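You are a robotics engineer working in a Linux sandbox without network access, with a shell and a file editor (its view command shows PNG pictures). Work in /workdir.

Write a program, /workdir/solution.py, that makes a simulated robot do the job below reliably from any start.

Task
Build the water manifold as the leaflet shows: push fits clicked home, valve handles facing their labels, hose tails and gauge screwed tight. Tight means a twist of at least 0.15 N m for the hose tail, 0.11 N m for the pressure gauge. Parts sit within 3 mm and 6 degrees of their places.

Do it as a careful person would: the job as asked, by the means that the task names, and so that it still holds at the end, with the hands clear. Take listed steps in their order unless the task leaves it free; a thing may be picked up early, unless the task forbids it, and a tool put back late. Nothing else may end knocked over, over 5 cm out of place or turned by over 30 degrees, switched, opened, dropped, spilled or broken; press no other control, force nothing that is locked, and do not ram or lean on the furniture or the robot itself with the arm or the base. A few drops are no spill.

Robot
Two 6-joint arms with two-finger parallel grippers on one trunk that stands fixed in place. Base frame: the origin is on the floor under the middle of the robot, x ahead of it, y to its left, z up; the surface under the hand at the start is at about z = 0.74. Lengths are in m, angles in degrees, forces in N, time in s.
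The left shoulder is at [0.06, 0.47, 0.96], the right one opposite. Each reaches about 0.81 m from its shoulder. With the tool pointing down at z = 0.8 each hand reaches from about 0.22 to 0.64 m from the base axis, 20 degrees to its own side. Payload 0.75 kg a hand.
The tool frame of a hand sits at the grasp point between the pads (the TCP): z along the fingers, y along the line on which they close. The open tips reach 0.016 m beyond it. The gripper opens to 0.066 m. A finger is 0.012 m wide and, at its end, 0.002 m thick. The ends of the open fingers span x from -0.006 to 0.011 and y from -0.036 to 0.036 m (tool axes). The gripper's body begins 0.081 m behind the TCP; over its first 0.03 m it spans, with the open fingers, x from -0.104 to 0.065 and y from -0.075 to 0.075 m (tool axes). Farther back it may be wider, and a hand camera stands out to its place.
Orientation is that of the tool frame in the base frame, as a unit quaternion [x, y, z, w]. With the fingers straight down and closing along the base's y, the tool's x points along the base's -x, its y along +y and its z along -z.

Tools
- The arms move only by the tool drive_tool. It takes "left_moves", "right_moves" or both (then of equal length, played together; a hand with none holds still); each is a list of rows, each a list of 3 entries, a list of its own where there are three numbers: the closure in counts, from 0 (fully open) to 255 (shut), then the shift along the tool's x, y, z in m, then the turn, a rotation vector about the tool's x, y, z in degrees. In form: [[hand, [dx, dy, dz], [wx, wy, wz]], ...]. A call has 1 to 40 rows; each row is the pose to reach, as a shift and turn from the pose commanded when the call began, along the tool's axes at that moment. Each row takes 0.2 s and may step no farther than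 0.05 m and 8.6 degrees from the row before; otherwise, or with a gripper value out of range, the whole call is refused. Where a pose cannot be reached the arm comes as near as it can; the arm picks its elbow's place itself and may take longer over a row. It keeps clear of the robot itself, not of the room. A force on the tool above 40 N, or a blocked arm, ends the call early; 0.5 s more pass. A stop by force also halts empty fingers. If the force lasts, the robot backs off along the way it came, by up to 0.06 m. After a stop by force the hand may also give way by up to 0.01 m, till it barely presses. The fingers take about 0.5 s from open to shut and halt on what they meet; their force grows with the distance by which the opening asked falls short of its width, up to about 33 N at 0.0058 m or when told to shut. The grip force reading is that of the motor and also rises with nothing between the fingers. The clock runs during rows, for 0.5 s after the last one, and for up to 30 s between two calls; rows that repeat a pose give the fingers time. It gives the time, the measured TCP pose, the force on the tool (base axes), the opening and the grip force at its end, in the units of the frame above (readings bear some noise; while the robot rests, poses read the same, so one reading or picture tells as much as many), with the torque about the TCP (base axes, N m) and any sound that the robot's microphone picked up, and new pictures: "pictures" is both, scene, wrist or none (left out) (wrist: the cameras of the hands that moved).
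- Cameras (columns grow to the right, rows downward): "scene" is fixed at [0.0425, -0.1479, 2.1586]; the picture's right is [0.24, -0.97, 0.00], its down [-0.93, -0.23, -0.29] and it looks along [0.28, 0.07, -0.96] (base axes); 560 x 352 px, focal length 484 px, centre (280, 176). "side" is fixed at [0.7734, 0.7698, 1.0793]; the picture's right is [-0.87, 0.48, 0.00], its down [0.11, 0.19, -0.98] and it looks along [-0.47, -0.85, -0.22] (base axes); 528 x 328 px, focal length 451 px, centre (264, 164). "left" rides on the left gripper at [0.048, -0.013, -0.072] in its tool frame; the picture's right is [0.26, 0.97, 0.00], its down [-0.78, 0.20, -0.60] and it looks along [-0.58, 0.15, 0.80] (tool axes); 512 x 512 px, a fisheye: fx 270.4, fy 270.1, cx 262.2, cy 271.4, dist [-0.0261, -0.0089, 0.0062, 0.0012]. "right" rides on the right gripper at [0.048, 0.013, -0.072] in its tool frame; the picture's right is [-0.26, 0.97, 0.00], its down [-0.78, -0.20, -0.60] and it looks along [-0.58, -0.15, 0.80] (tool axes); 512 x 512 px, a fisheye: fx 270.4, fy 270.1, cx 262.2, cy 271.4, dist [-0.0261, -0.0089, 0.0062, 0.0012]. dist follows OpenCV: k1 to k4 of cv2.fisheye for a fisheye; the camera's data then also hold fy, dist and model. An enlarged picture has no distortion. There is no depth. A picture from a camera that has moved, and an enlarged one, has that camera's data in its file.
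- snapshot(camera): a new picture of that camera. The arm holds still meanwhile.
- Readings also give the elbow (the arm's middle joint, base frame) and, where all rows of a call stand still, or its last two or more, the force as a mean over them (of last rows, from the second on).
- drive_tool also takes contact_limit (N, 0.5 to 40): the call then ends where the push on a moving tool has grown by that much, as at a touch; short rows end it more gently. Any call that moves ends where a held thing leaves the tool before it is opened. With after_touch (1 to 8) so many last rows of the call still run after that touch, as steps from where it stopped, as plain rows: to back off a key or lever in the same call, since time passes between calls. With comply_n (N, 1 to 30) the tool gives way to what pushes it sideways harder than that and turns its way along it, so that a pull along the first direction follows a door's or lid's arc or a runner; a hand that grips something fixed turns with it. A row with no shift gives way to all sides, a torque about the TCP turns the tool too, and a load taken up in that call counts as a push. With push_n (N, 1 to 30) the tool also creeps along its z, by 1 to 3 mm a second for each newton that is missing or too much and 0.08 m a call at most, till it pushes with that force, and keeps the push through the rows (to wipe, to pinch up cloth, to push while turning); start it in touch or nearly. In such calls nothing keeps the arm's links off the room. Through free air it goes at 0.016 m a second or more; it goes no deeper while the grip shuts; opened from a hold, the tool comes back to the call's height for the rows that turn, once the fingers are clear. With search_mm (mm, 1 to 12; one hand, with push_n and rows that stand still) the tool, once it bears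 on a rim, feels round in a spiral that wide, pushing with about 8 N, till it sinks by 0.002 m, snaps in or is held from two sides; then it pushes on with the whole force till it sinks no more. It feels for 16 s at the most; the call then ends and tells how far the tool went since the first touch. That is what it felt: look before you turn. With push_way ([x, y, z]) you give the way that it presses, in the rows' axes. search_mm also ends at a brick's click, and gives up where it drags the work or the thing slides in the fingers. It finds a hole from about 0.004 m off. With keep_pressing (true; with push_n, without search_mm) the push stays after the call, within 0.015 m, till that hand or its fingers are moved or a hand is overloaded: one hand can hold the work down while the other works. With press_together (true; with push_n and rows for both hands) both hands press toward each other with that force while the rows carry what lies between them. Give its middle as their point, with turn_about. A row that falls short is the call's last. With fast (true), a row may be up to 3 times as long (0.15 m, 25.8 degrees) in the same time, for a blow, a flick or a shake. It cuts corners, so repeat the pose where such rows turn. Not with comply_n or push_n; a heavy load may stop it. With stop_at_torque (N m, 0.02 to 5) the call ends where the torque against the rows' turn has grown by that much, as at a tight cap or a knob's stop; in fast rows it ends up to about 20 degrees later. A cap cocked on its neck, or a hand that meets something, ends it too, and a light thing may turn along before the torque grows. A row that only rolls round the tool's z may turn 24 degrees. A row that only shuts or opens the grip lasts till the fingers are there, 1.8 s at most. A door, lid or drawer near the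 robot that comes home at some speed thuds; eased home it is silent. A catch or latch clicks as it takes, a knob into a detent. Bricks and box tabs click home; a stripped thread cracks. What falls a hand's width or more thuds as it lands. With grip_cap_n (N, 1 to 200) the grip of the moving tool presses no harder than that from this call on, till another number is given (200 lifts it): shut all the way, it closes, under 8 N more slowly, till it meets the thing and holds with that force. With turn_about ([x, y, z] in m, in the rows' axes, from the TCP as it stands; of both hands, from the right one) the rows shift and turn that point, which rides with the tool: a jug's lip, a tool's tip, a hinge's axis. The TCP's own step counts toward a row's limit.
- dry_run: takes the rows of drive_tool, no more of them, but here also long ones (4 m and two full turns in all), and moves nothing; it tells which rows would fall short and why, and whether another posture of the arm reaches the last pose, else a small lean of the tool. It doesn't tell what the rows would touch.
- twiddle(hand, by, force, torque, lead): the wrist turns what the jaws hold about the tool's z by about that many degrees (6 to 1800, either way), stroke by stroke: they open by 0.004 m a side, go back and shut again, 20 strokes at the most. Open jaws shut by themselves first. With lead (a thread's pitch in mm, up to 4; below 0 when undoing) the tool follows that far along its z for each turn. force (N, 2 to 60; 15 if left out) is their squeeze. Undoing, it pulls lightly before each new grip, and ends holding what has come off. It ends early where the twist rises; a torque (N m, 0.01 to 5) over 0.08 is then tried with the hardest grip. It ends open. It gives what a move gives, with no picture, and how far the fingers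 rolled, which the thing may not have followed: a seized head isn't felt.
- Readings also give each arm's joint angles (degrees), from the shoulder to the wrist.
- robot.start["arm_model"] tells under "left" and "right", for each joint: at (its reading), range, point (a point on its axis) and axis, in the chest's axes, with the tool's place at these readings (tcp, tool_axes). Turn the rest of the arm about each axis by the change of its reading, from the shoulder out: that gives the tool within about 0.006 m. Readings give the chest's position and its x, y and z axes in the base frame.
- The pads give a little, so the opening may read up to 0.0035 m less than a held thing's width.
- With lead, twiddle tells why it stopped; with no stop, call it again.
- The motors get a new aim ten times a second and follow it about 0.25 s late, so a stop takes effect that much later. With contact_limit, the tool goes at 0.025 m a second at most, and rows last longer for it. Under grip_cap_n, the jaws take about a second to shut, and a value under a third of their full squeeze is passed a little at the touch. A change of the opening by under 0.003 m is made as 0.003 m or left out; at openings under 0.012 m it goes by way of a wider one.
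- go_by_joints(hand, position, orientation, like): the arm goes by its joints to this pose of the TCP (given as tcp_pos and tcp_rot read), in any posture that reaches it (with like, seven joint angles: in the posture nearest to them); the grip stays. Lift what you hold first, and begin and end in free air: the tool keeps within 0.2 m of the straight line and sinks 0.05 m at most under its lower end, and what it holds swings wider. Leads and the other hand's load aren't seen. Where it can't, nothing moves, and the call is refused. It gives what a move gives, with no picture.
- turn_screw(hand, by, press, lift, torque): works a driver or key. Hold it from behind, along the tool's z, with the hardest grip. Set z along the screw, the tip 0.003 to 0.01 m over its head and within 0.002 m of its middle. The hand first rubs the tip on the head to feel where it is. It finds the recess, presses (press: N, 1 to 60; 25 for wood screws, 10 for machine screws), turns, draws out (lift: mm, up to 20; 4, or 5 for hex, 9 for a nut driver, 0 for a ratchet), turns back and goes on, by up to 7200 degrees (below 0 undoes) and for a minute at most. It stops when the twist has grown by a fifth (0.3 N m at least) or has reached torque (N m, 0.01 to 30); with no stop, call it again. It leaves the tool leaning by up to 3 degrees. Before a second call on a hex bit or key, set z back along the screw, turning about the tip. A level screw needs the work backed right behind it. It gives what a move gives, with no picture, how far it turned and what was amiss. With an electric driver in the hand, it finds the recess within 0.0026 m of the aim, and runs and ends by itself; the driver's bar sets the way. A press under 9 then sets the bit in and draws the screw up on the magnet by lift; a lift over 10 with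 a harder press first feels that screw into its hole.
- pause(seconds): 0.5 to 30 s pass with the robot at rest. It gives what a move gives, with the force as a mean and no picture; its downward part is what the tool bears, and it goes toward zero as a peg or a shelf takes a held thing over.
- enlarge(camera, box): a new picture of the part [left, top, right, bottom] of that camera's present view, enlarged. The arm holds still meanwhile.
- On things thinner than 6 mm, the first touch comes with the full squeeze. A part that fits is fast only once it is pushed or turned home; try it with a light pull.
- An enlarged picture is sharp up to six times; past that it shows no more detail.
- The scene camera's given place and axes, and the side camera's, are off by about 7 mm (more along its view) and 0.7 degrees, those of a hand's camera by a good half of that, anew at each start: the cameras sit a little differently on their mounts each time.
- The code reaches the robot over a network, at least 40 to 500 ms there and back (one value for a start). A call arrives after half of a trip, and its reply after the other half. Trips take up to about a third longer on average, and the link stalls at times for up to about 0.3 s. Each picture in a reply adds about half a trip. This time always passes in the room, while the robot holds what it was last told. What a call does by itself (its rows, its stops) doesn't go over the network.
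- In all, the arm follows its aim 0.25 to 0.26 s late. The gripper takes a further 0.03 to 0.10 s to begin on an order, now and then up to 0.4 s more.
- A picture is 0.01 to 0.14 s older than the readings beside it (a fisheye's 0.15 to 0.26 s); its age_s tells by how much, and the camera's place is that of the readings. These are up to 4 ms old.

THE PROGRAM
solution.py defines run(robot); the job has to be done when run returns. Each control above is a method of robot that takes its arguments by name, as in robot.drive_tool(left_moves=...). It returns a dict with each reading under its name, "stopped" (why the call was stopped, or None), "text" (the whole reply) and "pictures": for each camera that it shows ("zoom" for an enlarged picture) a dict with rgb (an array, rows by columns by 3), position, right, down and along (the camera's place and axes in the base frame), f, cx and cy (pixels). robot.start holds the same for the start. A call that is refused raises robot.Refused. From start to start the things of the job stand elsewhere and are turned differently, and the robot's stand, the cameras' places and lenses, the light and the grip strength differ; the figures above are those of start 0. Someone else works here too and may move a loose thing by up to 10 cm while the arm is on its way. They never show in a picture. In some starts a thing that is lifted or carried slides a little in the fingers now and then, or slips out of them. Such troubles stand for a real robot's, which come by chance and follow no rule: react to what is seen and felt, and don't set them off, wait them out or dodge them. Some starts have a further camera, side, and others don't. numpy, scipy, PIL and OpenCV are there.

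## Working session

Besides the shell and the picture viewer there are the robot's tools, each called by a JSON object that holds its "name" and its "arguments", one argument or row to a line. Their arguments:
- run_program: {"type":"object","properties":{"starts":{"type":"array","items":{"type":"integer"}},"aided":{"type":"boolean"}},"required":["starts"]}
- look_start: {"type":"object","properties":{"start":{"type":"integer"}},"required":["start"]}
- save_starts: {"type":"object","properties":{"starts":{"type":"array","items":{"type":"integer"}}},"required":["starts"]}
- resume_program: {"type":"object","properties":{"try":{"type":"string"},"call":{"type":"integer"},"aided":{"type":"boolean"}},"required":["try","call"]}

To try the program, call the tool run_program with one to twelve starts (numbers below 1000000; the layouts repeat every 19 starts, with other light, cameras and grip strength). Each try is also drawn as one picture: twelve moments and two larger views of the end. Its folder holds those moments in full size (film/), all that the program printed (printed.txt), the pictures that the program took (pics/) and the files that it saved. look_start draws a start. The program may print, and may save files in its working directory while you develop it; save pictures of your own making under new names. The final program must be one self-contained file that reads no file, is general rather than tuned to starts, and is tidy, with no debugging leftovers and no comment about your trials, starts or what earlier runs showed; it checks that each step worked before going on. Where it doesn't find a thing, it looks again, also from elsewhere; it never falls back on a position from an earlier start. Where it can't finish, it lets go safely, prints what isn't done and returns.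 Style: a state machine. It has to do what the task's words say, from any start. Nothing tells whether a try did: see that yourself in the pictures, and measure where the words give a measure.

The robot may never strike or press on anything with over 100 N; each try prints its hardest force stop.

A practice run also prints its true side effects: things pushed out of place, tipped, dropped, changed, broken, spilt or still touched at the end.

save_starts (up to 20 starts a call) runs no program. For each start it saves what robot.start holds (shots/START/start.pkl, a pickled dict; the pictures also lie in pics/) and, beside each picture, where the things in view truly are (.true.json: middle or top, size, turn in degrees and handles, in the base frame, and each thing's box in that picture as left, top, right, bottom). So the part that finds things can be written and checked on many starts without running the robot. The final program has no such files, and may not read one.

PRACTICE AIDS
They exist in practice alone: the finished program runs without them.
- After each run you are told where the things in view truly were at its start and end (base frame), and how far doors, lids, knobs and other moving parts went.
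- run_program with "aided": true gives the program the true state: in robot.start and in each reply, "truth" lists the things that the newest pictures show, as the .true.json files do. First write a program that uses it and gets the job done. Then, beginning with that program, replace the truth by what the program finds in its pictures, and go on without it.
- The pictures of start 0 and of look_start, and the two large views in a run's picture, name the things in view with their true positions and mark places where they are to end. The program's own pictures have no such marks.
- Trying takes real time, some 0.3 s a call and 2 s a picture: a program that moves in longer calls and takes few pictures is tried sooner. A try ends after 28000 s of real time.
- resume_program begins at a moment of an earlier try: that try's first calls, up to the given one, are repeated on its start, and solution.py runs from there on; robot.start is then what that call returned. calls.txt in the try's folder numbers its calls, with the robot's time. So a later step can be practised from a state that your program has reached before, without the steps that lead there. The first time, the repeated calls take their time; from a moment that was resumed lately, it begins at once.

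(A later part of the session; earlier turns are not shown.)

```bash
cd /workdir && cat src/50_planning.py src/60_survey.py
```

```text
# ---------------------------------------------------------------------------------- planning
BACK_OFF, LIFT = 0.055, 0.045       # the straight ways to and from a grip
FAR = 0.03                          # a gap wider than this is as good as any
FINGER_GAPS = (0.008, 0.004)        # between an open finger and the part, at each side
AZIMUTHS = np.arange(0, 360, 15.0)
LEANS = (0, 15, 30, 40, 50, 58, 66, 75, 85, 95, 110, 125, 140, 160, 180)
PLATFORM = box((-400, 205), (-620, 620), (0, 855))      # the robot's own, in the base frame


class Part:
    """One part, where it is, and how far it has got: loose, held, laid (in its place) or fast."""

    def __init__(self, kind, T):
        self.kind, self.T, self.state = kind, T, 'loose'

    @property
    def middle(self):
        return apply(self.T, self.kind.middle)

    def blocks(self):
        return [block.moved(self.T) for block in self.kind.blocks]


def part_spheres(kind, in_hand):
    """A group of spheres, like those of the hand, for a part that it holds."""
    spheres = [(0, 0, z, kind.radius + 2 * MM) for z in np.linspace(6 * MM, kind.length - 6 * MM, 5)]
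    if not kind.is_round:
        spheres += [(-0.03, 0, z, 0.01) for z in (0.018, 0.033, 0.048)]
    spheres = np.array(spheres)
    return np.c_[apply(in_hand, spheres[:, :3]), spheres[:, 3], np.zeros(len(spheres))]


def clearance(tools, opening, blocks, groups=HAND):
    """The least gap between the blocks and the hand at each of these poses."""
    gaps = np.full(len(tools), FAR)
    if not len(tools):
        return gaps
    position, axes = tools[:, :3, 3], np.ascontiguousarray(np.swapaxes(tools[:, :3, :3], 1, 2))
    blocks = [b for b in blocks if b.distance(position[::1 + len(tools) // 400]).min() < 0.3]
    for group in groups:
        centre = group[:, :3].mean(0)
        size = (norm(group[:, :3] - centre, axis=1) + group[:, 3]).max()
        origin = position + axes[:, 1] * np.reshape(group[0, 4] * opening / 2, (-1, 1))
        middles = origin + centre @ axes
        for block in blocks:
            i = np.flatnonzero((block.distance(middles) - size < gaps) & (gaps > -2 * MM))
            if len(i):
                points = origin[i, None] + group[:, :3] @ axes[i]
                found = block.distance(points.reshape(-1, 3)).reshape(len(i), -1) - group[:, 3]
                gaps[i] = np.minimum(gaps[i], found.min(1))
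    return gaps


def forearm_clearance(arm, q, blocks):
    frames = joint_frames(arm.side, q + arm.offsets)
    elbow, wrist = (apply(inv(arm.board), frames[k][:, :3, 3]) for k in (2, 3))
    points = np.concatenate([wrist + t * (elbow - wrist) for t in (0.15, 0.35, 0.6)])
    tall = [b for b in blocks if b.frame[2, 3] + norm(b.half) > 0.09]
    return np.min([b.distance(points) for b in tall], 0).reshape(3, -1).min(0) - 0.04


def gap_cost(gap):
    return np.where(gap > 0, 3 * np.exp(-np.maximum(gap, 0) / 0.0025), np.inf)


def joint_cost(q):
    """How near joint angles are to a limit, to full stretch or to the wrist's singularity."""
    pitch = np.abs(q[..., 4])
    cost = (np.maximum(48 - q[..., 2], 0) / 14) ** 2 + (np.maximum(25 - pitch, 0) / 14) ** 2
    cost += (np.maximum(np.abs(q[..., [3, 5]]) - 140, 0) ** 2).sum(-1) / 900 + 0.4 * (q[..., 4] < 0)
    return np.where(((q > LOWEST) & (q < HIGHEST)).all(-1) & (pitch > LEAST_PITCH), cost, np.inf)


def posture_costs(arm, tools, ways):
    """The cost of reaching each tool pose and the poses on the ways from it, and the joints for it."""
    cost, joints = np.full(len(tools), np.inf), np.zeros((len(tools), 6))
    wrist = apply(arm.board, tools[:, :3, 3] - HAND_LENGTH * tools[:, :3, 2])
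    i = np.flatnonzero((norm(wrist - SHOULDER[arm.side], axis=1) < 0.604) & (wrist[:, 0] > 0.13))
    plain = arm.joints(np.stack([tools[i]] + [way(tools[i]) for way in ways]), False)
    flipped = wrap((plain + arm.offsets) * [1, 1, 1, 1, -1, 1] + [0, 0, 0, 180, 0, 180]) - arm.offsets
    for q in (plain, flipped):
        each = joint_cost(q)
        smooth = (np.abs(q - q[0]).max((0, 2), initial=0) < 50) & (q[..., 4] * q[0, :, 4] > 0).all(0)
        total = np.where(smooth, 0.6 * each[0] + 0.4 * each.max(0), np.inf)
        better = total < cost[i]
        cost[i[better]], joints[i[better]] = total[better], q[0, better]
    return cost, joints


def backed_off(tools):
    return tools @ shift(z=-BACK_OFF)


def lifted(tools):
    return shift(z=LIFT) @ tools


def pad_point(back):
    """The middle of the pads, so far from the TCP toward the tips."""
    return shift(2.5 * MM + 0.1 * back, 0, back)


def open_width(width, gap):
    return np.minimum(width + 2 * gap, WIDEST)


class Grips:
    """The ways to hold a kind of part: tool poses in its frame, by style and by azimuth about its axis."""

    def __init__(self, kind):
        styles = np.array([(*station, lean, roll, back) for station in kind.stations for lean in LEANS
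                           for roll in (0, 180) for back in kind.backs])
        z, radius, cost, self.lean, self.roll, back = styles.T
        self.width = 2 * radius
        held = tool_turn(AZIMUTHS, self.lean[:, None], self.roll[:, None])
        self.poses = shift(z=z[:, None]) @ held @ inv(pad_point(back))[:, None]
        n = 1 if kind.is_round else len(AZIMUTHS)
        tools, width = self.poses[:, :n].reshape(-1, 4, 4), np.repeat(self.width, n)
        gap = np.min([clearance(tools @ shift(z=-k * 0.012), width + 0.008, kind.blocks) for k in range(3)], 0)
        room = gap_cost(3 * (gap - 3 * MM)).reshape(-1, n)
        self.cost = (cost + (back / 0.01) ** 2 / 2)[:, None] + 0.3 * room + 0 * AZIMUTHS


class Planner:
    """Chooses grips, places to set parts down and paths, clear of everything known."""

    def __init__(self, arms):
        self.arms = arms
        self.parts = []
        self.leaflet = []
        self.grips = {kind: Grips(kind) for kind in KINDS}

    def obstacles(self, *spared):
        """All but the supports, grown a little: a finger may brush a support, but nothing else."""
        blocks = FIXTURES[len(SUPPORTS):] + self.leaflet + [PLATFORM.moved(inv(self.arms[0].board))]
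        blocks += [b for part in self.parts if part not in spared and part.state != 'held' for b in part.blocks()]
        return [Block(b.frame, b.half + 1.5 * MM, b.is_round) for b in blocks]

    def hold_costs(self, arm, tools, width, blocks):
        """For tool poses that hold a part so wide: their cost, their joints and how wide to open there."""
        cost, joints = posture_costs(arm, tools, (backed_off, lifted))
        width, opening = np.full(len(tools), width), np.zeros(len(tools))
        i = np.flatnonzero(np.isfinite(cost))
        shut = clearance(tools[i], width[i], SUPPORTS + blocks)
        cost[i[shut <= 0]] = np.inf
        i, shut = i[shut > 0], shut[shut > 0]
        if len(i):
            shut = np.minimum(shut, forearm_clearance(arm, joints[i], blocks))
        best = np.full(len(i), np.inf)
        for extra, gap in zip((0, 0.8), FINGER_GAPS):
            k = np.flatnonzero(best > extra + gap_cost(shut))
            wide, at = open_width(width[i[k]], gap), tools[i[k]]
            free = np.minimum(shut[k], clearance(at, wide, SUPPORTS + blocks))
            for back in (0.015, 0.035):
                free = np.minimum(free, clearance(at @ shift(z=-back), wide, blocks))
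            total = extra + gap_cost(free)
            better = total < best[k]
            best[k[better]], opening[i[k[better]]] = total[better], wide[better]
        cost[i] += best
        return cost, joints, opening

    def grip_costs(self, arm, kind, places, blocks, fitting=False, wanted=True):
        """The cost of each grip on a part at each of the places, with the joints and the opening."""
        grips = self.grips[kind]
        usable = np.isfinite(grips.cost) & wanted
        index = []
        for n, place in enumerate(places):
            up = place[2] @ grips.poses
            lowest = np.min([up @ point for point in ((0.054, 0, -0.076, 1), (-0.1, 0, -0.111, 1))], 0)
            fine = usable & (up[..., 2] < 0.4) & (np.abs(up[..., 1]) < 0.55) & (lowest > 0.018)
            style, azimuth = np.nonzero(fine)
            index.append(np.c_[0 * style + n, style, azimuth])
        n, style, azimuth = np.vstack(index).T
        tools = np.array(places)[n] @ grips.poses[style, azimuth]
        cost, joints, opening = self.hold_costs(arm, tools, grips.width[style], blocks)
        cost += grips.cost[style, azimuth] + 3 * tools[:, 2, 1] ** 2 + np.maximum(tools[:, 2, 2] + 0.45, 0)
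        if fitting:
            cost += 1.5 * (grips.roll[style] > 0) * (grips.lean[style] > 10) + 0.4 * (grips.lean[style] < 25)
        table = np.full((len(places),) + grips.cost.shape, np.inf, np.float32)
        table[n, style, azimuth] = cost
        return table, dict(zip(zip(style, azimuth), zip(joints, opening))) if len(places) == 1 else None

    @staticmethod
    def carried(kind, table):
        """Costs by what stays the same while a part is carried: a round part's azimuth does not."""
        return table.min(-1, keepdims=True) if kind.is_round else table

    def spots(self, part):
        """Free places on the board, spread along it, each with the room around it."""
        x, y = np.meshgrid(np.arange(-0.16, 0.125, 0.01), np.arange(-0.37, 0.375, 0.01))
        points = np.c_[x.ravel(), y.ravel(), np.full(x.size, (BOARD_TOP + 9) * MM)]
        room = np.min([b.distance(points) for b in SUPPORTS[2:] + self.obstacles(part)], 0)
        room = np.minimum(room, 0.035 + np.minimum(0.165 - np.abs(points[:, 0] + 0.02), 0.4 - np.abs(points[:, 1])))
        worth = np.minimum(room, 0.075) - 0.012 * (points[:, 0] > 0.06) - 0.02 * np.abs(points[:, 1])
        spots = []
        while len(spots) < 7 and worth.max() > 0:
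            k = worth.argmax()
            spots.append((shift(*points[k, :2], BOARD_TOP * MM), room[k]))
            worth[norm(points - points[k], axis=1) < 0.085] = 0
        return spots

    def rests(self, part):
        """Ways to set a part down for a new grip, and a cost for each."""
        kind, rests = part.kind, []
        for spot, room in self.spots(part):
            if room > np.hypot(*kind.corners[:, :2].T).max() + 0.008:
                stand = {'riser': 0.6, 'washer': 0.3, 'gauge': 0.8}.get(kind.family, 0)
                rests += [(spot @ rz(yaw) @ kind.upright, stand) for yaw in AZIMUTHS[::24 if kind.is_round else 2]]
            if room > np.hypot(kind.length / 2, kind.radius) + 0.012 and kind is not WASHER:
                lying = min(kind.lying, key=lambda T: norm(T[2, :3] - part.T[2, :3]))
                rests += [(spot @ rz(yaw) @ lying, 0.5) for yaw in AZIMUTHS[::3]]
        return [T for T, _ in rests], np.array([cost for _, cost in rests])

    def route(self, part, goal, spared=()):
        """The first leg of the cheapest way to bring a part to the goal, with up to two new grips.

        Gives the cost, the arm and where to take the part; with no goal, any free place will do."""
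        kind, blocks, regrip = part.kind, self.obstacles(part, *spared), 3.0
        picks = [self.carried(kind, self.grip_costs(arm, kind, [part.T], blocks)[0]) for arm in self.arms]
        best = np.inf, None, None
        if not any(np.isfinite(pick).any() for pick in picks):
            return best
        if goal is not None:
            fits = [self.carried(kind, self.grip_costs(arm, kind, [goal], blocks, True)[0]) for arm in self.arms]
            best = min((((pick + fit).min(), arm, goal) for arm, pick, fit in zip(self.arms, picks, fits)),
                       key=lambda option: option[0])
        places, extra = self.rests(part)
        for regrips in (1, 2):
            if best[0] < regrip * regrips + 2.5 or not places:
                break
            wanted = [np.isfinite(pick[0]) for pick in picks]
            if goal is not None:
                wanted = [w | np.isfinite(fit[0]) | (regrips > 1) for w, fit in zip(wanted, fits)]
            rests = [self.carried(kind, self.grip_costs(arm, kind, places, blocks, wanted=w)[0])
                     for arm, w in zip(self.arms, wanted)]
            if goal is None:
                onward = extra + np.where(norm(np.array(places)[:, :2, 3] - part.T[:2, 3], axis=1) < 0.07, 9, 0)
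            else:
                onward = extra + regrip + np.min([(rest + fit).min((1, 2)) for rest, fit in zip(rests, fits)], 0)
            if regrips > 1:
                onward = extra + regrip + np.min([(rest + (rest + onward[:, None, None]).min(0)).min((1, 2))
                                                  for rest in rests], 0)
            for arm, pick, rest in zip(self.arms, picks, rests):
                total = (pick + rest).min((1, 2)) + onward
                if total.min() < best[0]:
                    best = total.min(), arm, places[total.argmin()]
        return best if np.isfinite(best[0]) else (np.inf, None, None)

    def grip(self, arm, part, place, fitting, near=None):
        """The best grip that takes a part to that place: tool pose, joints, width and opening."""
        kind, blocks = part.kind, self.obstacles(part)
        grips = self.grips[kind]
        pick, details = self.grip_costs(arm, kind, [part.T], blocks)
        put = self.grip_costs(arm, kind, [place], blocks, fitting, np.isfinite(self.carried(kind, pick[0])))[0]
        total = (pick + self.carried(kind, put))[0]
        for key in zip(*np.nonzero(np.isfinite(total))) if near is not None else ():
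            total[key] += np.abs(details[key][0] - near).max() / 40
        key = np.unravel_index(total.argmin(), total.shape)
        if not np.isfinite(total[key]):
            return None
        return part.T @ grips.poses[key], details[key][0], grips.width[key[0]], details[key][1]

    def placing(self, arm, part, in_hand, width, place):
        """How to hold a part at a place, given how it sits in the hand: tool pose, joints and opening."""
        turns = np.arange(0, 360, 5.0) if part.kind.is_round else np.zeros(1)
        tools = place @ rz(turns) @ inv(in_hand)
        cost, joints, opening = self.hold_costs(arm, tools, width, self.obstacles(part))
        k = (cost + 3 * tools[:, 2, 1] ** 2).argmin()
        return (tools[k], joints[k], opening[k]) if np.isfinite(cost[k]) else None

    def path(self, arm, goal, load=()):
        """Joint angles to go by, from where the arm is to the goal; load holds a held part's spheres."""
        blocks, groups = SUPPORTS + self.obstacles(), HAND + list(load)
        nodes = [arm.q, goal]
        for leg in ([(0, 1)], None):
            if leg is None:
                nodes += self.waypoints(arm, arm.q) + self.waypoints(arm, goal)
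                leg = list(itertools.combinations(range(len(nodes)), 2))
            a, b = np.array(nodes)[np.array(leg).T]
            t = np.linspace(0, 1, 25)[:, None, None]
            q = a + t * (b - a)
            tools = arm.tool(q.reshape(-1, 6))
            gap = np.minimum(clearance(tools, arm.opening, blocks, groups),
                             forearm_clearance(arm, q.reshape(-1, 6), blocks)).reshape(len(t), -1)
            tcp = tools[:, :3, 3].reshape(len(t), -1, 3)
            travelled = np.minimum(norm(tcp - tcp[0], axis=2), norm(tcp - tcp[-1], axis=2))
            needed = np.minimum(0.8 * np.minimum(gap[0], gap[-1]) - 2 * MM + 0.2 * travelled, 0.022)
            fine = (gap > needed).all(0) & (norm(tcp - tcp[0] - t * (tcp[-1] - tcp[0]), axis=2).max(0) < 0.17)
            fine &= tcp[..., 2].min(0) > np.minimum(tcp[0, :, 2], tcp[-1, :, 2]) - 0.035
            graph = np.zeros((len(nodes), len(nodes)))
            graph[tuple(np.array(leg).T)] = fine * (50 + np.abs(b - a).max(1) + 3000 * (FAR - gap.min(0)))
            before = dijkstra(graph, directed=False, indices=1, return_predecessors=True)[1]
            if before[0] >= 0:
                path, k = [], 0
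                while k != 1:
                    k = before[k]
                    path.append(nodes[k])
                return path
        raise Trouble(f'no free path for the {arm.side} arm')

    @staticmethod
    def waypoints(arm, q):
        """Postures above that one, the higher ones also drawn in toward the shoulder."""
        tool, shoulder = arm.tool(q), apply(inv(arm.board), SHOULDER[arm.side])
        inward = unit((shoulder - tool[:3, 3])[:2])
        tools = np.array([shift(*(inward * back), up) @ tool for back, up in
                          ((0, 0.05), (0.02, 0.12), (0.07, 0.2), (0.1, 0.06))])
        found = [p for p in arm.joints(tools, q[4] < 0) if ((p > LOWEST) & (p < HIGHEST)).all()]
        return found + [np.r_[q[0], -12, 100, q[3:]], np.r_[q[0], -12, 100, 0, 60, 0]]


# ------------------------------------------------------------------- the view from overhead
TABLE_HEIGHT = 0.74
WORK_AREA = (-0.24, 0.26), (-0.52, 0.52)
DETAIL = 0.8 * MM       # the size of a pixel on the table, in the stitched picture


def find_board(view):
    """The board's pose in the frame of a fixed camera, or None."""
    fits = []
    for y, x in itertools.product((0, 0.06, -0.06, 0.12, -0.12, 0.18, -0.18), (0.49, 0.43, 0.55)):
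        guess = inv(view.stated) @ shift(x, y, TABLE_HEIGHT)
        doubt = spread([25, 25, 6], [0.7, 0.7, 6])
        fits.append(align([view], BOARD, guess, doubt, [(TABLE, guess)]))
        if fits[-1].share > 0.75:
            break
    best = max(fits, key=lambda fit: fit.share)
    return best.T if best.share > 0.5 else None


def level_board(view, seen):
    """The board's pose in the base frame, from its pose in a fixed camera's frame."""
    T = view.stated @ seen
    return shift(T[0, 3], T[1, 3], TABLE_HEIGHT) @ rz(heading(T[:3, 0]))


def stitched_view(robot, camera, view, seen, area=WORK_AREA):
    """A sharp view of an area of the board, put together from enlarged pictures."""
    scale = np.clip(norm(seen[:3, 3]) / view.f / DETAIL, 1.5, 5)
    grid = np.array(list(itertools.product(*(np.linspace(*r, 30) for r in area), (0.02,))))
    uv = view.project(apply(seen, grid))
    uv = uv[view.shows(uv, 0)]
    if not len(uv):
        return None
    low, high = np.maximum(uv.min(0) - 4, 0).astype(int), np.minimum(uv.max(0) + 5, view.size).astype(int)
    size = tuple(((high - low) * scale).astype(int))
    focal, centre = view.focal * scale, (view.centre - low) * scale
    canvas = np.zeros(size[::-1] + (3,), np.uint8)

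    def paste(tile, border):
        k = focal / tile.focal
        move = np.c_[np.diag(k), centre - 0.5 - (tile.centre - 0.5) * k]
        cv2.warpAffine(tile.rgb, move, size, canvas, cv2.INTER_LINEAR, border)

    paste(view, cv2.BORDER_REPLICATE)
    counts = np.ceil((high - low) * scale / view.size - 0.15).clip(1).astype(int)
    step = (high - low) / counts
    for cell in itertools.product(*map(range, counts)):
        middle = low + step * (np.array(cell) + 0.5)
        if (np.abs(uv - middle) < step / 2).all(1).sum() > 2:
            half = view.size * ((step + 4) / view.size).max() / 2
            corner = np.clip(middle - half, 0, view.size - 2 * half)
            reply = robot.enlarge(camera=camera, box=np.r_[corner, corner + 2 * half].round().astype(int).tolist())
            paste(View(reply['pictures']['zoom']), cv2.BORDER_TRANSPARENT)
    right, down, along, position = view.stated[:3].T
    return View(dict(rgb=canvas, f=focal[0], fy=focal[1], cx=centre[0], cy=centre[1],
                     right=right, down=down, along=along, position=position))
```

```bash
cd /workdir && cat src/70_hands.py dev/log.py dev/x2.py dev/truth.py dev/t18.py dev/t19.py
```

```text
# ------------------------------------------------------------------------ looking and handling
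PARKED = np.array([5.0, -28, 112, 0, 95, 0])


class Hands:
    """Moves the arms among the parts, and looks through their cameras."""

    def __init__(self, robot, arms, plan):
        self.robot, self.arms, self.plan = robot, arms, plan
        self.held = self.in_hand = self.width = None

    def find_mount(self, arm):
        """Where the hand camera really sits, from where it sees the open finger tips.

        The brighter of two pictures, pixel by pixel, leaves little but the fingers dark."""
        picture = dict(arm.grip(WIDEST, 200, hold=1, pictures='wrist')['pictures'][arm.side])
        if self.robot.start[arm.side + '_opening'] > WIDEST - MM and arm.side in self.robot.start['pictures']:
            picture['rgb'] = np.maximum(picture['rgb'], self.robot.start['pictures'][arm.side]['rgb'])
        view = View(picture)
        stated = inv(view.stated) @ forward(arm.side, arm.q)
        tips = finger_solids(WIDEST, FINGER[:2], 0)
        starts = [search([view], tips, shift(z=k * 0.006) @ stated, spread(3, 0.1, inv(stated))) for k in range(-2, 3)]
        fits = [refine([view], tips, stated, spread(4, 0.3, inv(stated)), start=start) for start in starts]
        arm.mount = max(fits, key=lambda fit: fit.share).T

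    def scenery(self, arm, *spared):
        """What else the hand camera may see, as bodies for the fits."""
        seen = inv(arm.camera())
        bodies = [(finger_solids(arm.opening), arm.mount), (TABLE, seen)]
        for part in self.plan.parts:
            if part not in spared:
                T = arm.mount @ self.in_hand if part is self.held else seen @ part.T
                bodies.append((part.kind.solids, T))
        return bodies

    def look(self, arm):
        """Takes a picture once the arm is at rest, and corrects the arm's calibration by the board in it."""
        if arm.side not in arm.reply.get('pictures', {}):
            arm.send([arm.command] * 2, pictures='wrist')
        view = View(arm.reply['pictures'][arm.side])
        doubt = 2 * arm.board_doubt() + spread(1.5, 0.5, arm.tool())
        at_hand = adjoint(inv(arm.tool())) @ doubt @ adjoint(inv(arm.tool())).T
        unsure = np.trace(at_hand[:3, :3]) > (4.5 * MM) ** 2
        for method in (refine, align)[int(unsure):]:
            fit = method([view], BOARD, inv(arm.camera()), doubt, self.scenery(arm))
            if fit.share > 0.55 and fit.count > 60:
                arm.calibrate(fit)
                break
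        return view

    def close_up(self, arm, view, points, margin):
        """An enlarged picture of some points on the board, with a margin around them."""
        seen = apply(inv(arm.camera()), np.reshape(points, (-1, 3)))
        uv, reach = view.project(seen), view.f * margin / norm(seen, axis=1)[:, None]
        low, high = (uv - reach).min(0), (uv + reach).max(0)
        half = np.clip((high - low).max() / 2, 45, 150)
        corner = np.clip((low + high) / 2 - half, 0, view.size - 2 * half)
        box = np.r_[corner, corner + 2 * half].round().astype(int).tolist()
        return View(self.robot.enlarge(camera=arm.side, box=box)['pictures']['zoom'])

    def travel(self, arm, q):
        load = [part_spheres(self.held.kind, self.in_hand)] if self.held else []
        for stop in self.plan.path(arm, q, load):
            arm.go(stop)



    def fit(self, arm, views, part, T, doubt, method=align):
        """Fits a part that is expected at T on the board; gives its pose there and the fit."""
        seen = inv(arm.camera())
        fit = method(views, part.kind.solids, seen @ T, doubt, self.scenery(arm, part) + [(BOARD, seen)])
        return arm.camera() @ fit.T, fit

    def locate(self, arm, part):
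        """Corrects a resting part's pose by a close look."""
        view = self.look(arm)
        close = self.close_up(arm, view, part.middle, part.kind.size + 0.012)
        doubt = spread([4, 4, 1.5], [3, 3, 8], inv(part.T) @ shift(*part.middle))
        T, fit = self.fit(arm, [close], part, part.T, doubt)
        log('locate', part.kind.name, round(fit.share, 2), show(inv(shift(*part.middle)) @ T @ inv(part.T) @ shift(*part.middle)))
        if fit.share < part.kind.sure:
            raise Trouble(f'the {part.kind.name} is not where it was seen')
        part.T = tidy(part.kind, T)

    def pick(self, arm, part, place, fitting):
        """Takes a part with a grip that suits the place it is bound for, and lifts it."""
        near = None
        for _ in range(4):
            grip = self.plan.grip(arm, part, place, fitting, near)
            if grip is None:
                raise Trouble(f'no grip on the {part.kind.name}')
            tool, q, width, opening = grip
            if near is not None and np.abs(q - near).max() < 20:
                break
            self.travel(arm, arm.joints(backed_off(tool), q[4] < 0))
            arm.grip(opening, 200, hold=1, pictures='wrist')
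            self.locate(arm, part)
            near = q
        if abs(arm.opening - opening) > 2 * MM:
            arm.grip(opening)
        arm.line(tool @ shift(z=-0.03))
        arm.line(tool, pace=0.012)
        miss = arm.settle(np.zeros(3), tool[:3, 3], MM)
        before = arm.tool()
        arm.grip(0, part.kind.squeeze, hold=1)
        log('pick', part.kind.name, arm.side, 'miss', (miss * 1000).round(1), 'width', width, arm.opening, arm.reply[arm.side + '_finger_force'], show(inv(before) @ arm.tool()))
        if not -0.006 < arm.opening - width < 0.003:
            raise Trouble(f'the fingers did not close on the {part.kind.name}')
        self.held, self.in_hand, self.width, part.state = part, inv(tool) @ part.T, width, 'held'
        arm.line(lifted(arm.tool()), pace=0.015, hold=2, pictures='wrist')
        self.see_held(arm, self.look(arm), 3, 6)

    def see_held(self, arm, view, mm, degrees):
        """Measures how the held part sits between the fingers."""
        part, T = self.held, arm.tool() @ self.in_hand
        close = self.close_up(arm, view, apply(T, part.kind.corners), 0.006)
        doubt = spread([mm, 0.5, mm], [1, degrees, 1], inv(self.in_hand))
        if not part.kind.is_round:
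            doubt += spread(0, [0, 0, degrees])
        T, fit = self.fit(arm, [close], part, T, doubt)
        log('held', part.kind.name, round(fit.share, 2), round(fit.count), show(inv(arm.tool()) @ T @ inv(self.in_hand)))
        if fit.share < part.kind.sure:
            raise Trouble(f'the {part.kind.name} is not seen in the hand')
        self.in_hand = inv(arm.tool()) @ T

    def carry(self, arm, place, height):
        """Brings the held part over a place; gives the tool's pose there and how wide to open."""
        way = self.plan.placing(arm, self.held, self.in_hand, self.width, place)
        if way is None:
            raise Trouble(f'the {self.held.kind.name} cannot be held at its place')
        tool, q, opening = way
        self.travel(arm, arm.joints(lifted(tool), q[4] < 0))
        arm.line(shift(z=height) @ tool, hold=2, pictures='wrist')
        return tool, opening

    def let_go(self, arm, opening):
        """Opens the fingers and backs away along them."""
        part = self.held
        part.T, part.state, self.held = arm.tool() @ self.in_hand, 'loose', None
        arm.grip(opening, hold=1)
        arm.line(backed_off(arm.tool()), pace=0.014, hold=2, pictures='wrist')

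    def set_down(self, arm, place):
        tool, opening = self.carry(arm, place, 0.015)
        self.see_held(arm, self.look(arm), 1.5, 3)
        part = self.held
        T = upright_to(tool @ self.in_hand, place)
        tool = T @ inv(self.in_hand)
        arm.line(shift(z=-0.3 * MM) @ tool, pace=0.005)
        log('set down', (arm.settle(self.in_hand[:3, 3], T[:3, 3] - [0, 0, 0.3 * MM], MM, 2) * 1000).round(1), arm.force.round(1))
        self.let_go(arm, opening)
        part.T = place
        self.locate(arm, part)
import sys,pickle,time
sys.path.insert(0,'/workdir/dev')
LOG=open('log.txt','w'); CLOCK=[0.0]; CALLS=[]
def log(*a): print(f'{CLOCK[0]:6.1f}',*a,file=LOG,flush=True)
def show(T):
    d=untwist(T); return f'{(d[:3]*1000).round(1)} {deg(d[3:]).round(1)}'
np.set_printoptions(suppress=True,linewidth=200,precision=3)
_take=Arm.take
def take(arm,reply):
    r=_take(arm,reply); CLOCK[0]=reply.get('t',CLOCK[0])
    if reply.get('stopped'): log('STOP',reply['stopped'])
    for k in reply:
        if 'sound' in k or 'hear' in k or 'micro' in k: log('SOUND',k,reply[k])
    return r
Arm.take=take
def setup(robot):
    import truth,t18
    arms=[Arm(robot,s,shift(0.49,0,0.74)) for s in('left','right')]
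    for a in arms: a.go(PARKED)
    rep=robot.snapshot(camera='scene'); view=View(rep['pictures']['scene']); seen=find_board(view); B=level_board(view,seen)
    big=stitched_view(robot,'scene',view,seen)
    plan=Planner(arms); H=Hands(robot,arms,plan); plan.leaflet=[Block(shift(0.19,0,0)@ry(28)@shift(0.01,0,0.15),[0.01,0.34,0.15])]
    log(str(rep['truth'])[:600]); tr=robot.start['truth']; tr=tr['things'] if isinstance(tr,dict) else tr; TB=truth.true_board(tr); own={k.name:k for k in KINDS}
    for x in tr:
        if x['name'] in truth.NAMES:
            k=own[truth.NAMES[x['name']].name]; hs=t18.hyps(x,TB)
            sc=[refine([big],k.solids,seen@T,spread(1,2,shift(*k.middle)),[(BOARD,seen),(TABLE,seen)],pitch=3) for T in hs]
            plan.parts.append(Part(k,tidy(k,hs[int(np.argmax([f.share for f in sc]))])))
    for a,s in zip(arms,(1,-1)):
        a.board=B
        H.travel(a,a.joints(shift(-0.12,s*0.2,0.16)@tool_turn(-s*20,15),False)); H.find_mount(a); H.look(a)
        for T in (shift(-0.03,s*0.1,0.17)@tool_turn(-s*10,45),shift(-0.05,s*0.2,0.15)@tool_turn(-s*70,25)):
            q=a.joints(T,False)
            if np.isfinite(joint_cost(q)): H.travel(a,q); H.look(a)
        log(a.side,a.offsets.round(2),(a.board-TB)[:3,3]*1000)
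        H.travel(a,PARKED)
    G={key:(own[k.name],T) for key,(k,T) in t18.goals().items()}
    return arms,plan,H,G,TB

def tell(robot,TB,part):
    import truth
    tr=robot.snapshot(camera='scene')['truth']; tr=tr['things'] if isinstance(tr,dict) else tr
    for x in tr:
        if x['name']=='manifold pipe' or (x['name'] in truth.NAMES and norm(apply(inv(TB),x['centre'])-part.middle)<0.04):
            log('  truth',x['name'],(apply(inv(TB),x['centre'])*1000).round(1),x['yaw'],x.get('tilt'))

def insert(H,arm,goal,below,mode):
    part=H.held; k=part.kind
    tool,opening=H.carry(arm,goal,k.seat+0.008)
    view=H.look(arm); H.see_held(arm,view,1.5,3)
    mouth=goal[:3,3]+[0,0,k.seat]
    close=H.close_up(arm,view,mouth-[0,0,0.005],0.028); seen=inv(arm.camera())
    if below is None:
        sock=[Revolved([(-22,16.6,'pvc'),(0,16.6,'pvc'),(0,12.7,'pvc'),(-17,12.7,'bore'),(-17,0,'bore')],shift(*mouth))]
        f=refine([close],sock,seen,spread(1,0.1,shift(*mouth)),H.scenery(arm)+[(BOARD,seen)]); log('socket',round(f.share,2),round(f.count),show(shift(*-mouth)@arm.camera()@f.T@shift(*mouth)))
        PICS.append(dict(zoom=close,solids=sock,T=f.T,others=H.scenery(arm)+[(BOARD,seen)],held=(k.solids,arm.mount@H.in_hand)))
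    else:
        T,f=H.fit(arm,[close],below,below.T,spread(1,0.3,inv(below.T)@shift(*mouth)),refine); log('below',round(f.share,2),round(f.count),show(shift(*-mouth)@T@inv(below.T)@shift(*mouth)))
        PICS.append(dict(zoom=close,solids=below.kind.solids,T=f.T,others=H.scenery(arm,below)+[(BOARD,seen)],held=(k.solids,arm.mount@H.in_hand)))
    if k.is_round: goal=upright_to(tool@H.in_hand,goal)
    tool=goal@inv(H.in_hand); tip=H.in_hand[:3,3]
    def state(t):
        T=arm.tool()@H.in_hand; log('   ',t,show(inv(shift(*goal[:3,3]))@T@inv(goal)@shift(*goal[:3,3])),'F',arm.force.round(1),'T',arm.torque.round(2),'dq',(arm.command-arm.q).round(2),'open',arm.opening)
        CALLS.append((arm.side,arm.command,arm.q,arm.force,arm.torque,arm.board))
    state('hover')
    arm.line(shift(z=k.seat+0.003)@tool,pace=0.004); state('near')
    arm.settle(tip,mouth+[0,0,0.002],0.4*MM); state('settled')
    if mode==0:
        for d in (0.002,0.005,0.009,0.013,k.seat):
            arm.follow([arm.joints(shift(z=k.seat-d)@tool)]); state(f'depth {d}')
        for F in (5,10,15,20,26,32):
            w=np.r_[0,0,F,np.cross(goal[:3,3]-arm.tool()[:3,3],[0,0,F])]
            r=arm.follow([arm.joints(tool)],wrench=w,hold=1); state(f'push {F}')
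            if 'click' in r['text']: log(r['text']); break
    else:
        way=arm.tool()[2,:3]*-1
        r=arm.send([arm.command]*3,push_n=25,search_mm=3,push_way=way.tolist()); log(r['text']); state('searched')
    arm.aim=None
    arm.follow([arm.q]); state('relaxed')
    H.let_go(arm,opening); T0=part.T; H.locate(arm,part); log('final',show(inv(goal)@upright_to(goal,part.T) if k.is_round else inv(goal)@part.T))
    part.state='fast'
PICS=[]
def run(robot):
    import traceback
    t0=time.process_time(); arms,plan,H,G,TB=setup(robot); done={}
    for n,key in enumerate([(0,0),(1,0),(2,0),(3,0),(0,1),(1,1),(2,1)]):
        k,goal=G[key]; c=[p for p in plan.parts if p.kind is k and p.state=='loose']
        if not c or (key[1] and (key[0],0) not in done): continue
        p=c[0]; below=done.get((key[0],key[1]-1))
        if below: goal=shift(z=below.T[2,3]+below.kind.length-k.seat-goal[2,3])@goal
        arm=None
        try:
            for leg in range(3):
                cost,arm,place=plan.route(p,goal); log('==',k.name,cost,arm and arm.side,place is goal)
                if arm is None: break
                for a in arms:
                    if a is not arm and np.abs(a.q-PARKED).max()>5: H.travel(a,PARKED)
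                H.pick(arm,p,place,place is goal)
                if place is goal: insert(H,arm,goal,below,n%2); done[key]=p; break
                H.set_down(arm,place)
            if arm: H.travel(arm,PARKED); tell(robot,TB,p)
        except Trouble as e:
            log('TROUBLE',e)
            if H.held: break
            arm.line(backed_off(arm.tool())@shift(z=0.03)); H.travel(arm,PARKED)
    log('cpu',time.process_time()-t0)
    import truth
    truth.sheet([truth.draw(p['zoom'],[(p['solids'],p['T'],(0,255,0)),(*p['held'],(0,255,255))],p['others']) for p in PICS],4,'fits.png')
    pickle.dump(CALLS,open('calls.pkl','wb'))
from sol import *
import json,glob,pickle
np.set_printoptions(suppress=True,linewidth=200,precision=2)
NAMES={'short riser pipe':RISERS[0],'medium riser pipe':RISERS[1],'long riser pipe':RISERS[2],'red valve':VALVES[0],'blue valve':VALVES[1],'yellow valve':VALVES[2],'gauge adaptor':ADAPTOR,'strainer washer':WASHER,'hose tail':TAIL,'pressure gauge':GAUGE}
def things(s): return json.load(open(glob.glob(f'/workdir/shots/{s%19}/pics/*scene*.true.json')[0]))['things']
def true_board(t):
    c=[x for x in t if x['name']=='manifold pipe'][0]['centre']; return shift(c[0],c[1],0.74)
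def true_mid(k): return k.middle-[0.008*(not k.is_round),0,0]
def guesses(x,B,azs=None):
    k=NAMES[x['name']]; out=[]
    if azs is None: azs=np.arange(0,360,15) if x['tilt']>5 else [0]
    for az in azs:
        for roll in ((0,) if k.is_round else (116,-116,90,-90,70,-70,150,-150,0) if x['tilt']>20 else np.arange(0,360,20)):
            R=rz(az)@ry(x['tilt'])@rz(roll); out.append(inv(B)@shift(*(x['centre']-apply(R,true_mid(k))))@R)
    return out
def draw(view,items,others=(),scale=1,gamma=0.7,im=None):
    if im is None: im=cv2.resize((255*(view.rgb/255.)**gamma).astype(np.uint8),None,fx=scale,fy=scale,interpolation=cv2.INTER_CUBIC)
    for solids,T,col in items:
        e=Edges(view,solids,T,others)
        for p in view.project(apply(T,e.points)): cv2.circle(im,(int((p[0]*scale-.5)*16),int((p[1]*scale-.5)*16)),12,col,-1,cv2.LINE_AA,4)
    return im
def sheet(ims,cols,path='/workdir/pics/a.png',scale=1):
    h=max(i.shape[0] for i in ims); w=max(i.shape[1] for i in ims)
    ims=[np.pad(i,((0,h-i.shape[0]),(0,w-i.shape[1]),(0,0))) for i in ims]
    while len(ims)%cols: ims.append(ims[0]*0)
    m=np.vstack([np.hstack(ims[i:i+cols]) for i in range(0,len(ims),cols)])
    if scale!=1: m=cv2.resize(m,None,fx=scale,fy=scale,interpolation=cv2.INTER_AREA)
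    cv2.imwrite(path,m[...,::-1])
def label(im,t):
    cv2.putText(im,t,(4,16),0,0.5,(0,0,0),3); cv2.putText(im,t,(4,16),0,0.5,(255,255,0),1); return im
from truth import *
import time,sys
def hyps(x,B):
    k=NAMES[x['name']]; out=[]
    for az in ((x['yaw']+90,x['yaw']-90) if x['tilt']>5 else [0]):
        for roll in ((0,) if k.is_round else (116,-116) if x['tilt']>20 else np.arange(0,360,20)):
            R=rz(az)@ry(x['tilt'])@rz(roll); out.append(inv(B)@shift(*(x['centre']-apply(R,true_mid(k))))@R)
    return out
def goals():
    G={}
    for i,y in enumerate(SOCKET_Y):
        T=shift(SOCKET_X*MM,y*MM,SOCKET_TOP*MM); st=[RISERS[i],VALVES[i],WASHER,TAIL] if i<3 else [ADAPTOR,GAUGE]
        for n,k in enumerate(st):
            T=T@shift(z=-k.seat); G[i,n]=(k,T); T=T@shift(z=k.length)
            if k is WASHER: T=T@shift(z=-0.0068)
    return G
class R: pass
def fake(s):
    r=R(); r.start=pickle.load(open(f'/workdir/shots/{s}/start.pkl','rb')); return r
if __name__=='__main__':
  G=goals(); order=[(0,0),(1,0),(2,0),(3,0),(0,1),(1,1),(2,1),(0,2),(1,2),(2,2),(2,3),(1,3),(0,3),(3,1)]
  for s in map(int,sys.argv[1:]):
    tr=things(s); B=true_board(tr); arms=[Arm(fake(s),side,B) for side in('left','right')]
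    t=time.time(); plan=Planner(arms); plan.leaflet=[Block(shift(0.19,0,0)@ry(28)@shift(0.01,0,0.15),[0.01,0.34,0.15])]
    rng=np.random.default_rng(s)
    for x in tr:
        if x['name'] in NAMES: h=hyps(x,B); plan.parts.append(Part(NAMES[x['name']],h[rng.integers(len(h))]))
    print('start',s,B[:2,3],len(plan.parts),round(time.time()-t,1))
    for key in order:
        k,goal=G[key]; c=[p for p in plan.parts if p.kind is k and p.state=='loose']
        if not c: continue
        p=min(c,key=lambda p:norm(p.middle-goal[:3,3])); line=f'{k.name:16}{(p.middle*1000).round()} '
        for leg in range(4):
            t=time.time(); cost,arm,place=plan.route(p,goal)
            if arm is None: line+=' NONE'; break
            g=plan.grip(arm,p,place,place is goal)
            if g is None: line+=" NOGRIP"; break
            ih=inv(g[0])@p.T; pl=plan.placing(arm,p,ih,g[2],place)
            line+=f' | {arm.side[0]} c{cost:.1f} lean{angle_between(ih[:3,2],[0,0,-1]):.0f} {"goal" if place is goal else "up" if place[2,2]>.9 else "lie"}{"" if pl else "!"} {time.time()-t:.1f}s'
            p.T=place
            if place is goal: break
        p.T=goal; p.state='fast'; print(line)
from t18 import *
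def setup(s):
    tr=things(s); B=true_board(tr); arms=[Arm(fake(s),side,B) for side in('left','right')]
    plan=Planner(arms); plan.leaflet=[Block(shift(0.19,0,0)@ry(28)@shift(0.01,0,0.15),[0.01,0.34,0.15])]
    rng=np.random.default_rng(s)
    for x in tr:
        if x['name'] in NAMES: h=hyps(x,B); plan.parts.append(Part(NAMES[x['name']],h[rng.integers(len(h))]))
    return plan,arms
if __name__=='__main__':
 for s in range(19):
  plan,arms=setup(s); G=goals()
  for p in plan.parts:
    far=min(norm((apply(arms[0].board,p.middle)-SHOULDER[a.side])[:2]) for a in arms)
    o=[[ (int(np.isfinite(t).sum()),round(float(t.min()),1)) for t in (plan.grip_costs(a,p.kind,[p.T],blocks)[0] for a in arms)] for blocks in (plan.obstacles(p),)]
    if min(o[0][0][1],o[0][1][1])>3 or far>0.66:
        o.append([ (int(np.isfinite(t).sum()),round(float(t.min()),1)) for t in (plan.grip_costs(a,p.kind,[p.T],plan.obstacles(*plan.parts)[:-2])[0] for a in arms)])
        print(s,p.kind.name,(p.middle*1000).round(),p.T[:3,2],round(far,3),o)
```

View /workdir/start0/pics/000_scene.png

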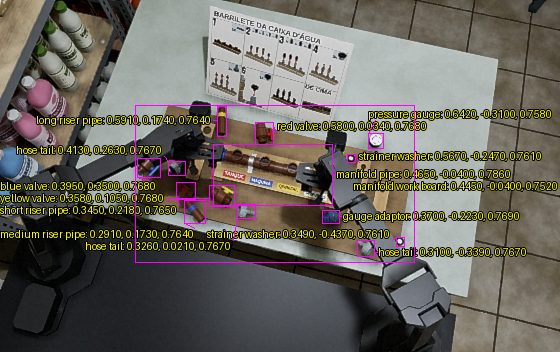

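```bash
cd /workdir && ls -la pics | head -40; ls runs/016_start2 runs/016_start2/pics | head -60; cat runs/016_start2/log.txt | cut -c1-260 | head -80
```

```text
total 7576
drwxr-xr-x 2 agent agent    4096 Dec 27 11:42 .
drwxr-xr-x 8 agent agent    4096 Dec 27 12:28 ..
-rw-r--r-- 1 agent agent  153973 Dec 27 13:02 a.png
-rw-r--r-- 1 agent agent 1104716 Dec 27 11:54 b.png
-rw-r--r-- 1 agent agent 1980485 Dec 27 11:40 m0.png
-rw-r--r-- 1 agent agent 2091945 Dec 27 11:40 m12.png
-rw-r--r-- 1 agent agent  352706 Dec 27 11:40 m18.png
-rw-r--r-- 1 agent agent 2053951 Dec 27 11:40 m6.png
runs/016_start2:
calls.txt
film
film.png
fric.pkl
log.txt
pics
printed.txt
solution.py

runs/016_start2/pics:
000_left.json
000_left.png
000_right.json
000_right.png
000_scene.json
000_scene.png
000_side.json
000_side.png
 122.7 [ 20.  26. 101.  80.  36. -89.] [  10.   43.   76.   59.   89. -123.] 0.023 0.0 ok 1.9
 124.9 [   9.   43.   77.   59.   89. -123.] [  17.    1.  124.  -11.   49. -122.] 0.027 0.019 ok 2.2
 128.4 [  17.    1.  123.  -12.   50. -121.] [  14.   21.  126.  121.   66. -152.] 0.108 0.026 ok 3.5
 132.8 [  13.   21.  126.  121.   66. -152.] [ 40.  11. 105.   6.  59. 132.] 0.095 0.016 ok 4.4
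 136.0 [ 40.  11. 105.   6.  59. 132.] [ 41.  34.  87. -46.  89. -51.] 0.024 0.017 ok 3.2
 138.8 [ 41.  33.  88. -46.  89. -50.] [ 57.  66.  36. -77.  98. 104.] 0.03 0.0 ok 2.8
 141.8 [ 57.  66.  36. -77.  98. 103.] [ 37.  45.  50. -30. 100. -64.] 0.022 0.006 ok 3.0
 143.1 [ 37.  45.  50. -30. 100. -64.] [ 58.  37.  68. -35.  91. -64.] 0.008 0.0 ok 1.3
 144.9 [ 58.  37.  67. -35.  91. -64.] [ 41.  13. 107.  -4.  44.  13.] 0.012 0.001 ok 1.8
 147.2 [ 41.  13. 107.  -4.  44.  13.] [ 39.  45.  75. -60. 100. 127.] 0.034 0.026 ok 2.3
 150.4 [ 38.  45.  75. -60. 100. 127.] [ 57.  34.  88. -76.  80. -59.] 0.011 0.0 ok 3.2
 152.5 [ 57.  34.  88. -76.  80. -59.] [ 28.  11. 114. -24.  16.  31.] 0.044 0.027 ok 2.1
 155.0 [ 28.  11. 114. -24.  17.  32.] [ 10.   5. 118.  59.  35.  93.] 0.032 0.011 ok 2.5
 157.1 [ 10.   5. 118.  59.  35.  93.] [26. 18. 92. -3. 63. 26.] 0.029 0.003 ok 2.1
 159.1 [27. 18. 92. -4. 63. 27.] [ 35.   2. 121. -21.  65. 116.] 0.005 0.0 ok 2.0
 162.7 [ 35.   2. 120. -21.  65. 116.] [ 41.  30. 102. 120.  32.  44.] 0.097 0.029 ok 3.6
 164.3 [ 41.  30. 102. 120.  32.  44.] [ 19.  22. 130. 114.  69.  26.] 0.014 0.005 ok 1.6
 167.2 [ 19.  22. 130. 114.  69.  26.] [ 46.  17.  93.  11.  64. 116.] 0.076 0.022 ok 2.9
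 170.6 [ 46.  17.  93.  11.  64. 117.] [ 32.  37.  71. -20.  74. -83.] 0.012 0.0 ok 3.4
 173.7 [ 32.  37.  71. -20.  74. -83.] [ 62.  33.  66. -29.  84.  97.] 0.015 0.0 ok 3.1
 175.7 [ 62.  33.  66. -29.  84.  97.] [  7.   8. 115.  31.  67.  64.] 0.041 0.002 ok 2.0
 177.8 [  6.   8. 115.  31.  67.  63.] [ 39.  20.  96.   7.  54. -31.] 0.018 0.0 ok 2.1
 180.4 [ 39.  20.  96.   7.  54. -32.] [  14.   23.   89.   -1.   65. -169.] 0.013 0.0 ok 2.6
 183.6 [  14.   23.   89.   -1.   65. -169.] [  37.   46.   92.  122.   61. -145.] 0.073 0.019 ok 3.2
 187.4 [  37.   46.   92.  121.   61. -145.] [  32.   -5.  125.  -32.   48. -104.] 0.101 0.024 ok 3.8
 191.2 [  32.   -5.  125.  -32.   48. -104.] [ 37.  16. 112. -63.  78. 127.] 0.014 0.004 ok 3.8
 193.9 [ 37.  16. 111. -63.  78. 127.] [ 51.  35.  70.   5.  63. -21.] 0.039 0.013 ok 2.7
 197.3 [ 51.  34.  70.   5.  63. -21.] [ 43.  12. 149.  55. -67. -16.] 0.121 0.027 ok 3.4
 200.3 [ 43.  12. 149.  55. -67. -16.] [ 41.  22.  88.  13.  40. -23.] 0.084 0.018 ok 3.0
 202.5 [ 41.  22.  88.  12.  40. -23.] [  57.   22.   98.  -20.   45. -128.] 0.009 0.0 ok 2.2
 204.6 [  57.   22.   97.  -20.   45. -128.] [ 39.  19.  92.  -9.  78. -41.] 0.013 0.0 ok 2.1
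 208.0 [ 39.  19.  93.  -9.  77. -41.] [  42.   34.  103.  124.   59. -146.] 0.108 0.028 ok 3.4
 211.4 [  42.   34.  103.  124.   59. -146.] [  2.  17. 110.  59.  83.  51.] 0.032 0.0 ok 3.4
 214.9 [  2.  17. 110.  59.  83.  51.] [ 55.  17. 111. -75.  60. 119.] 0.146 0.091 ok 3.5
 216.7 [ 55.  15. 111. -75.  60. 119.] [ 39.  39.  61. -27.  82.  96.] 0.014 0.0 ok 1.8
 220.3 [ 39.  39.  61. -27.  82.  96.] [  25.   40.   84.   98.   57. -123.] 0.107 0.058 ok 3.6
 223.5 [  25.   40.   84.   98.   57. -123.] [21. 42. 80. 82. 67. 62.] 0.002 0.0 ok 3.2
 225.2 [20. 43. 80. 82. 67. 62.] [ 17.  11. 121.  61.  53.  65.] 0.011 0.0 ok 1.7
 228.1 [ 17.  11. 121.  61.  53.  64.] [ 27.  25.  88. -11.  66. -97.] 0.033 0.016 ok 2.9
 229.7 [ 27.  25.  88. -12.  66. -96.] [ 62.  26.  92. -51.  53. -88.] 0.021 0.0 ok 1.6
 233.2 [ 62.  26.  91. -50.  53. -88.] [ 69.  21. 109. -83.  51. 120.] 0.006 0.0 ok 3.5
 234.6 [ 69.  21. 109. -83.  51. 120.] [ 41.  13. 118. -76.  52. 119.] 0.018 0.0 ok 1.4
 238.0 [ 41.  13. 118. -76.  52. 119.] [ 49.  51.  37. -23.  96. -79.] 0.044 0.0 ok 3.4
 240.2 [ 49.  51.  37. -23.  96. -79.] [ 46.  44.  63.  47.  68. -92.] 0.036 0.023 ok 2.2
 242.2 [ 46.  44.  63.  47.  68. -93.] [  17.    6.  111.  -17.   33. -152.] 0.051 0.003 ok 2.0
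```

```bash
cd /workdir && ls runs/002_start0 runs/002_start0/pics | head -60; ls runs/015_start2 runs/015_start3; cat runs/015_start2/log.txt | cut -c1-220 | head -70; cat runs/015_start2/calls.txt | tail -12 | cut -c1-300
```

```text
runs/002_start0:
calls.txt
film
film.png
pics
printed.txt
solution.py

runs/002_start0/pics:
000_left.json
000_left.png
000_right.json
000_right.png
000_scene.json
000_scene.png
000_side.json
000_side.png
001_zoom.json
001_zoom.png
002_zoom.json
002_zoom.png
003_zoom.json
003_zoom.png
004_zoom.json
004_zoom.png
005_zoom.json
005_zoom.png
006_zoom.json
006_zoom.png
007_zoom.json
007_zoom.png
008_zoom.json
008_zoom.png
009_zoom.json
009_zoom.png
010_zoom.json
010_zoom.png
011_zoom.json
011_zoom.png
012_zoom.json
012_zoom.png
runs/015_start2:
calls.txt
film
film.png
log.txt
pics
printed.txt
solution.py

runs/015_start3:
calls.txt
film
film.png
log.txt
pics
printed.txt
solution.py
1 1.7 s go_by_joints
2 3.8 s go_by_joints
```

```bash
cd /workdir && python -c "
import cv2,numpy as np
ims=[cv2.imread(f'runs/002_start0/pics/{i:03d}_zoom.png') for i in range(1,13)]
print([i.shape for i in ims])
h=max(i.shape[0] for i in ims); w=max(i.shape[1] for i in ims)
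ims=[np.pad(i,((0,h-i.shape[0]),(0,w-i.shape[1]),(0,0))) for i in ims]
m=np.vstack([np.hstack(ims[i:i+3]) for i in range(0,12,3)])
cv2.imwrite('pics/a.png',m)
"; cat runs/014_start2/log.txt | cut -c1-220 | head -70; cat runs/015_start2/printed.txt | tail -20
```

```text
[(352, 560, 3), (352, 560, 3), (352, 560, 3), (352, 560, 3), (352, 560, 3), (512, 512, 3), (512, 512, 3), (512, 512, 3), (512, 512, 3), (512, 512, 3), (512, 512, 3), (512, 512, 3)]
   3.5 [{'name': 'strainer washer', 'centre': [0.593, -0.269, 0.761], 'size': [0.024, 0.024, 0.018], 'yaw': 94.0, 'tilt': 0, 'foot_top_z': [0.752, 0.77]}, {'name': 'strainer washer', 'centre': [0.418, -0.4, 0.761], 'size
  16.2 left [-0.09 -0.75  0.36 -0.03  0.24  3.87] [-0.19  3.72  2.91]
  28.8 right [ 0.42 -0.4   0.17  0.95  0.4  -0.77] [-6.2   4.19  0.58]
  30.9 == red riser 2.4453104 left True
  35.1 locate red riser 0.81 [ 0.8 -0.5  2.2] [-2.5  3.2 -0.2]
  40.1 pick red riser left miss [-0.1  0.   0.8] width 0.025 0.0232 33.1 [-0.6  0.4  0.1] [-0.1 -0.2 -0. ]
  42.0 held red riser 0.87 258 [ 0.6  0.2 -0.6] [-0.   0.9 -0.7]
  42.0 TROUBLE the left arm refused a move: it found no way there; nothing moved
  42.0 cpu 4.684999722000001
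           ~~~~~~~~~~~~^^
Refused: row 1 steps farther than a row can; nothing moved

During handling of the above exception, another exception occurred:

Traceback (most recent call last):
  File "solution.py", line 1393, in run
    a.go(q0-[2,2,2,2,2,2]); a.follow([q0]); c=a.command.copy(); rec=[]
                            ~~~~~~~~^^^^^^
  File "solution.py", line 816, in follow
    reply = self.send(commands + commands[-1:] * hold, **options)
  File "solution.py", line 802, in send
    raise Trouble(f'the {self.side} arm refused a move: {refusal}')
<run_path>.Trouble: the left arm refused a move: row 1 steps farther than a row can; nothing moved
```

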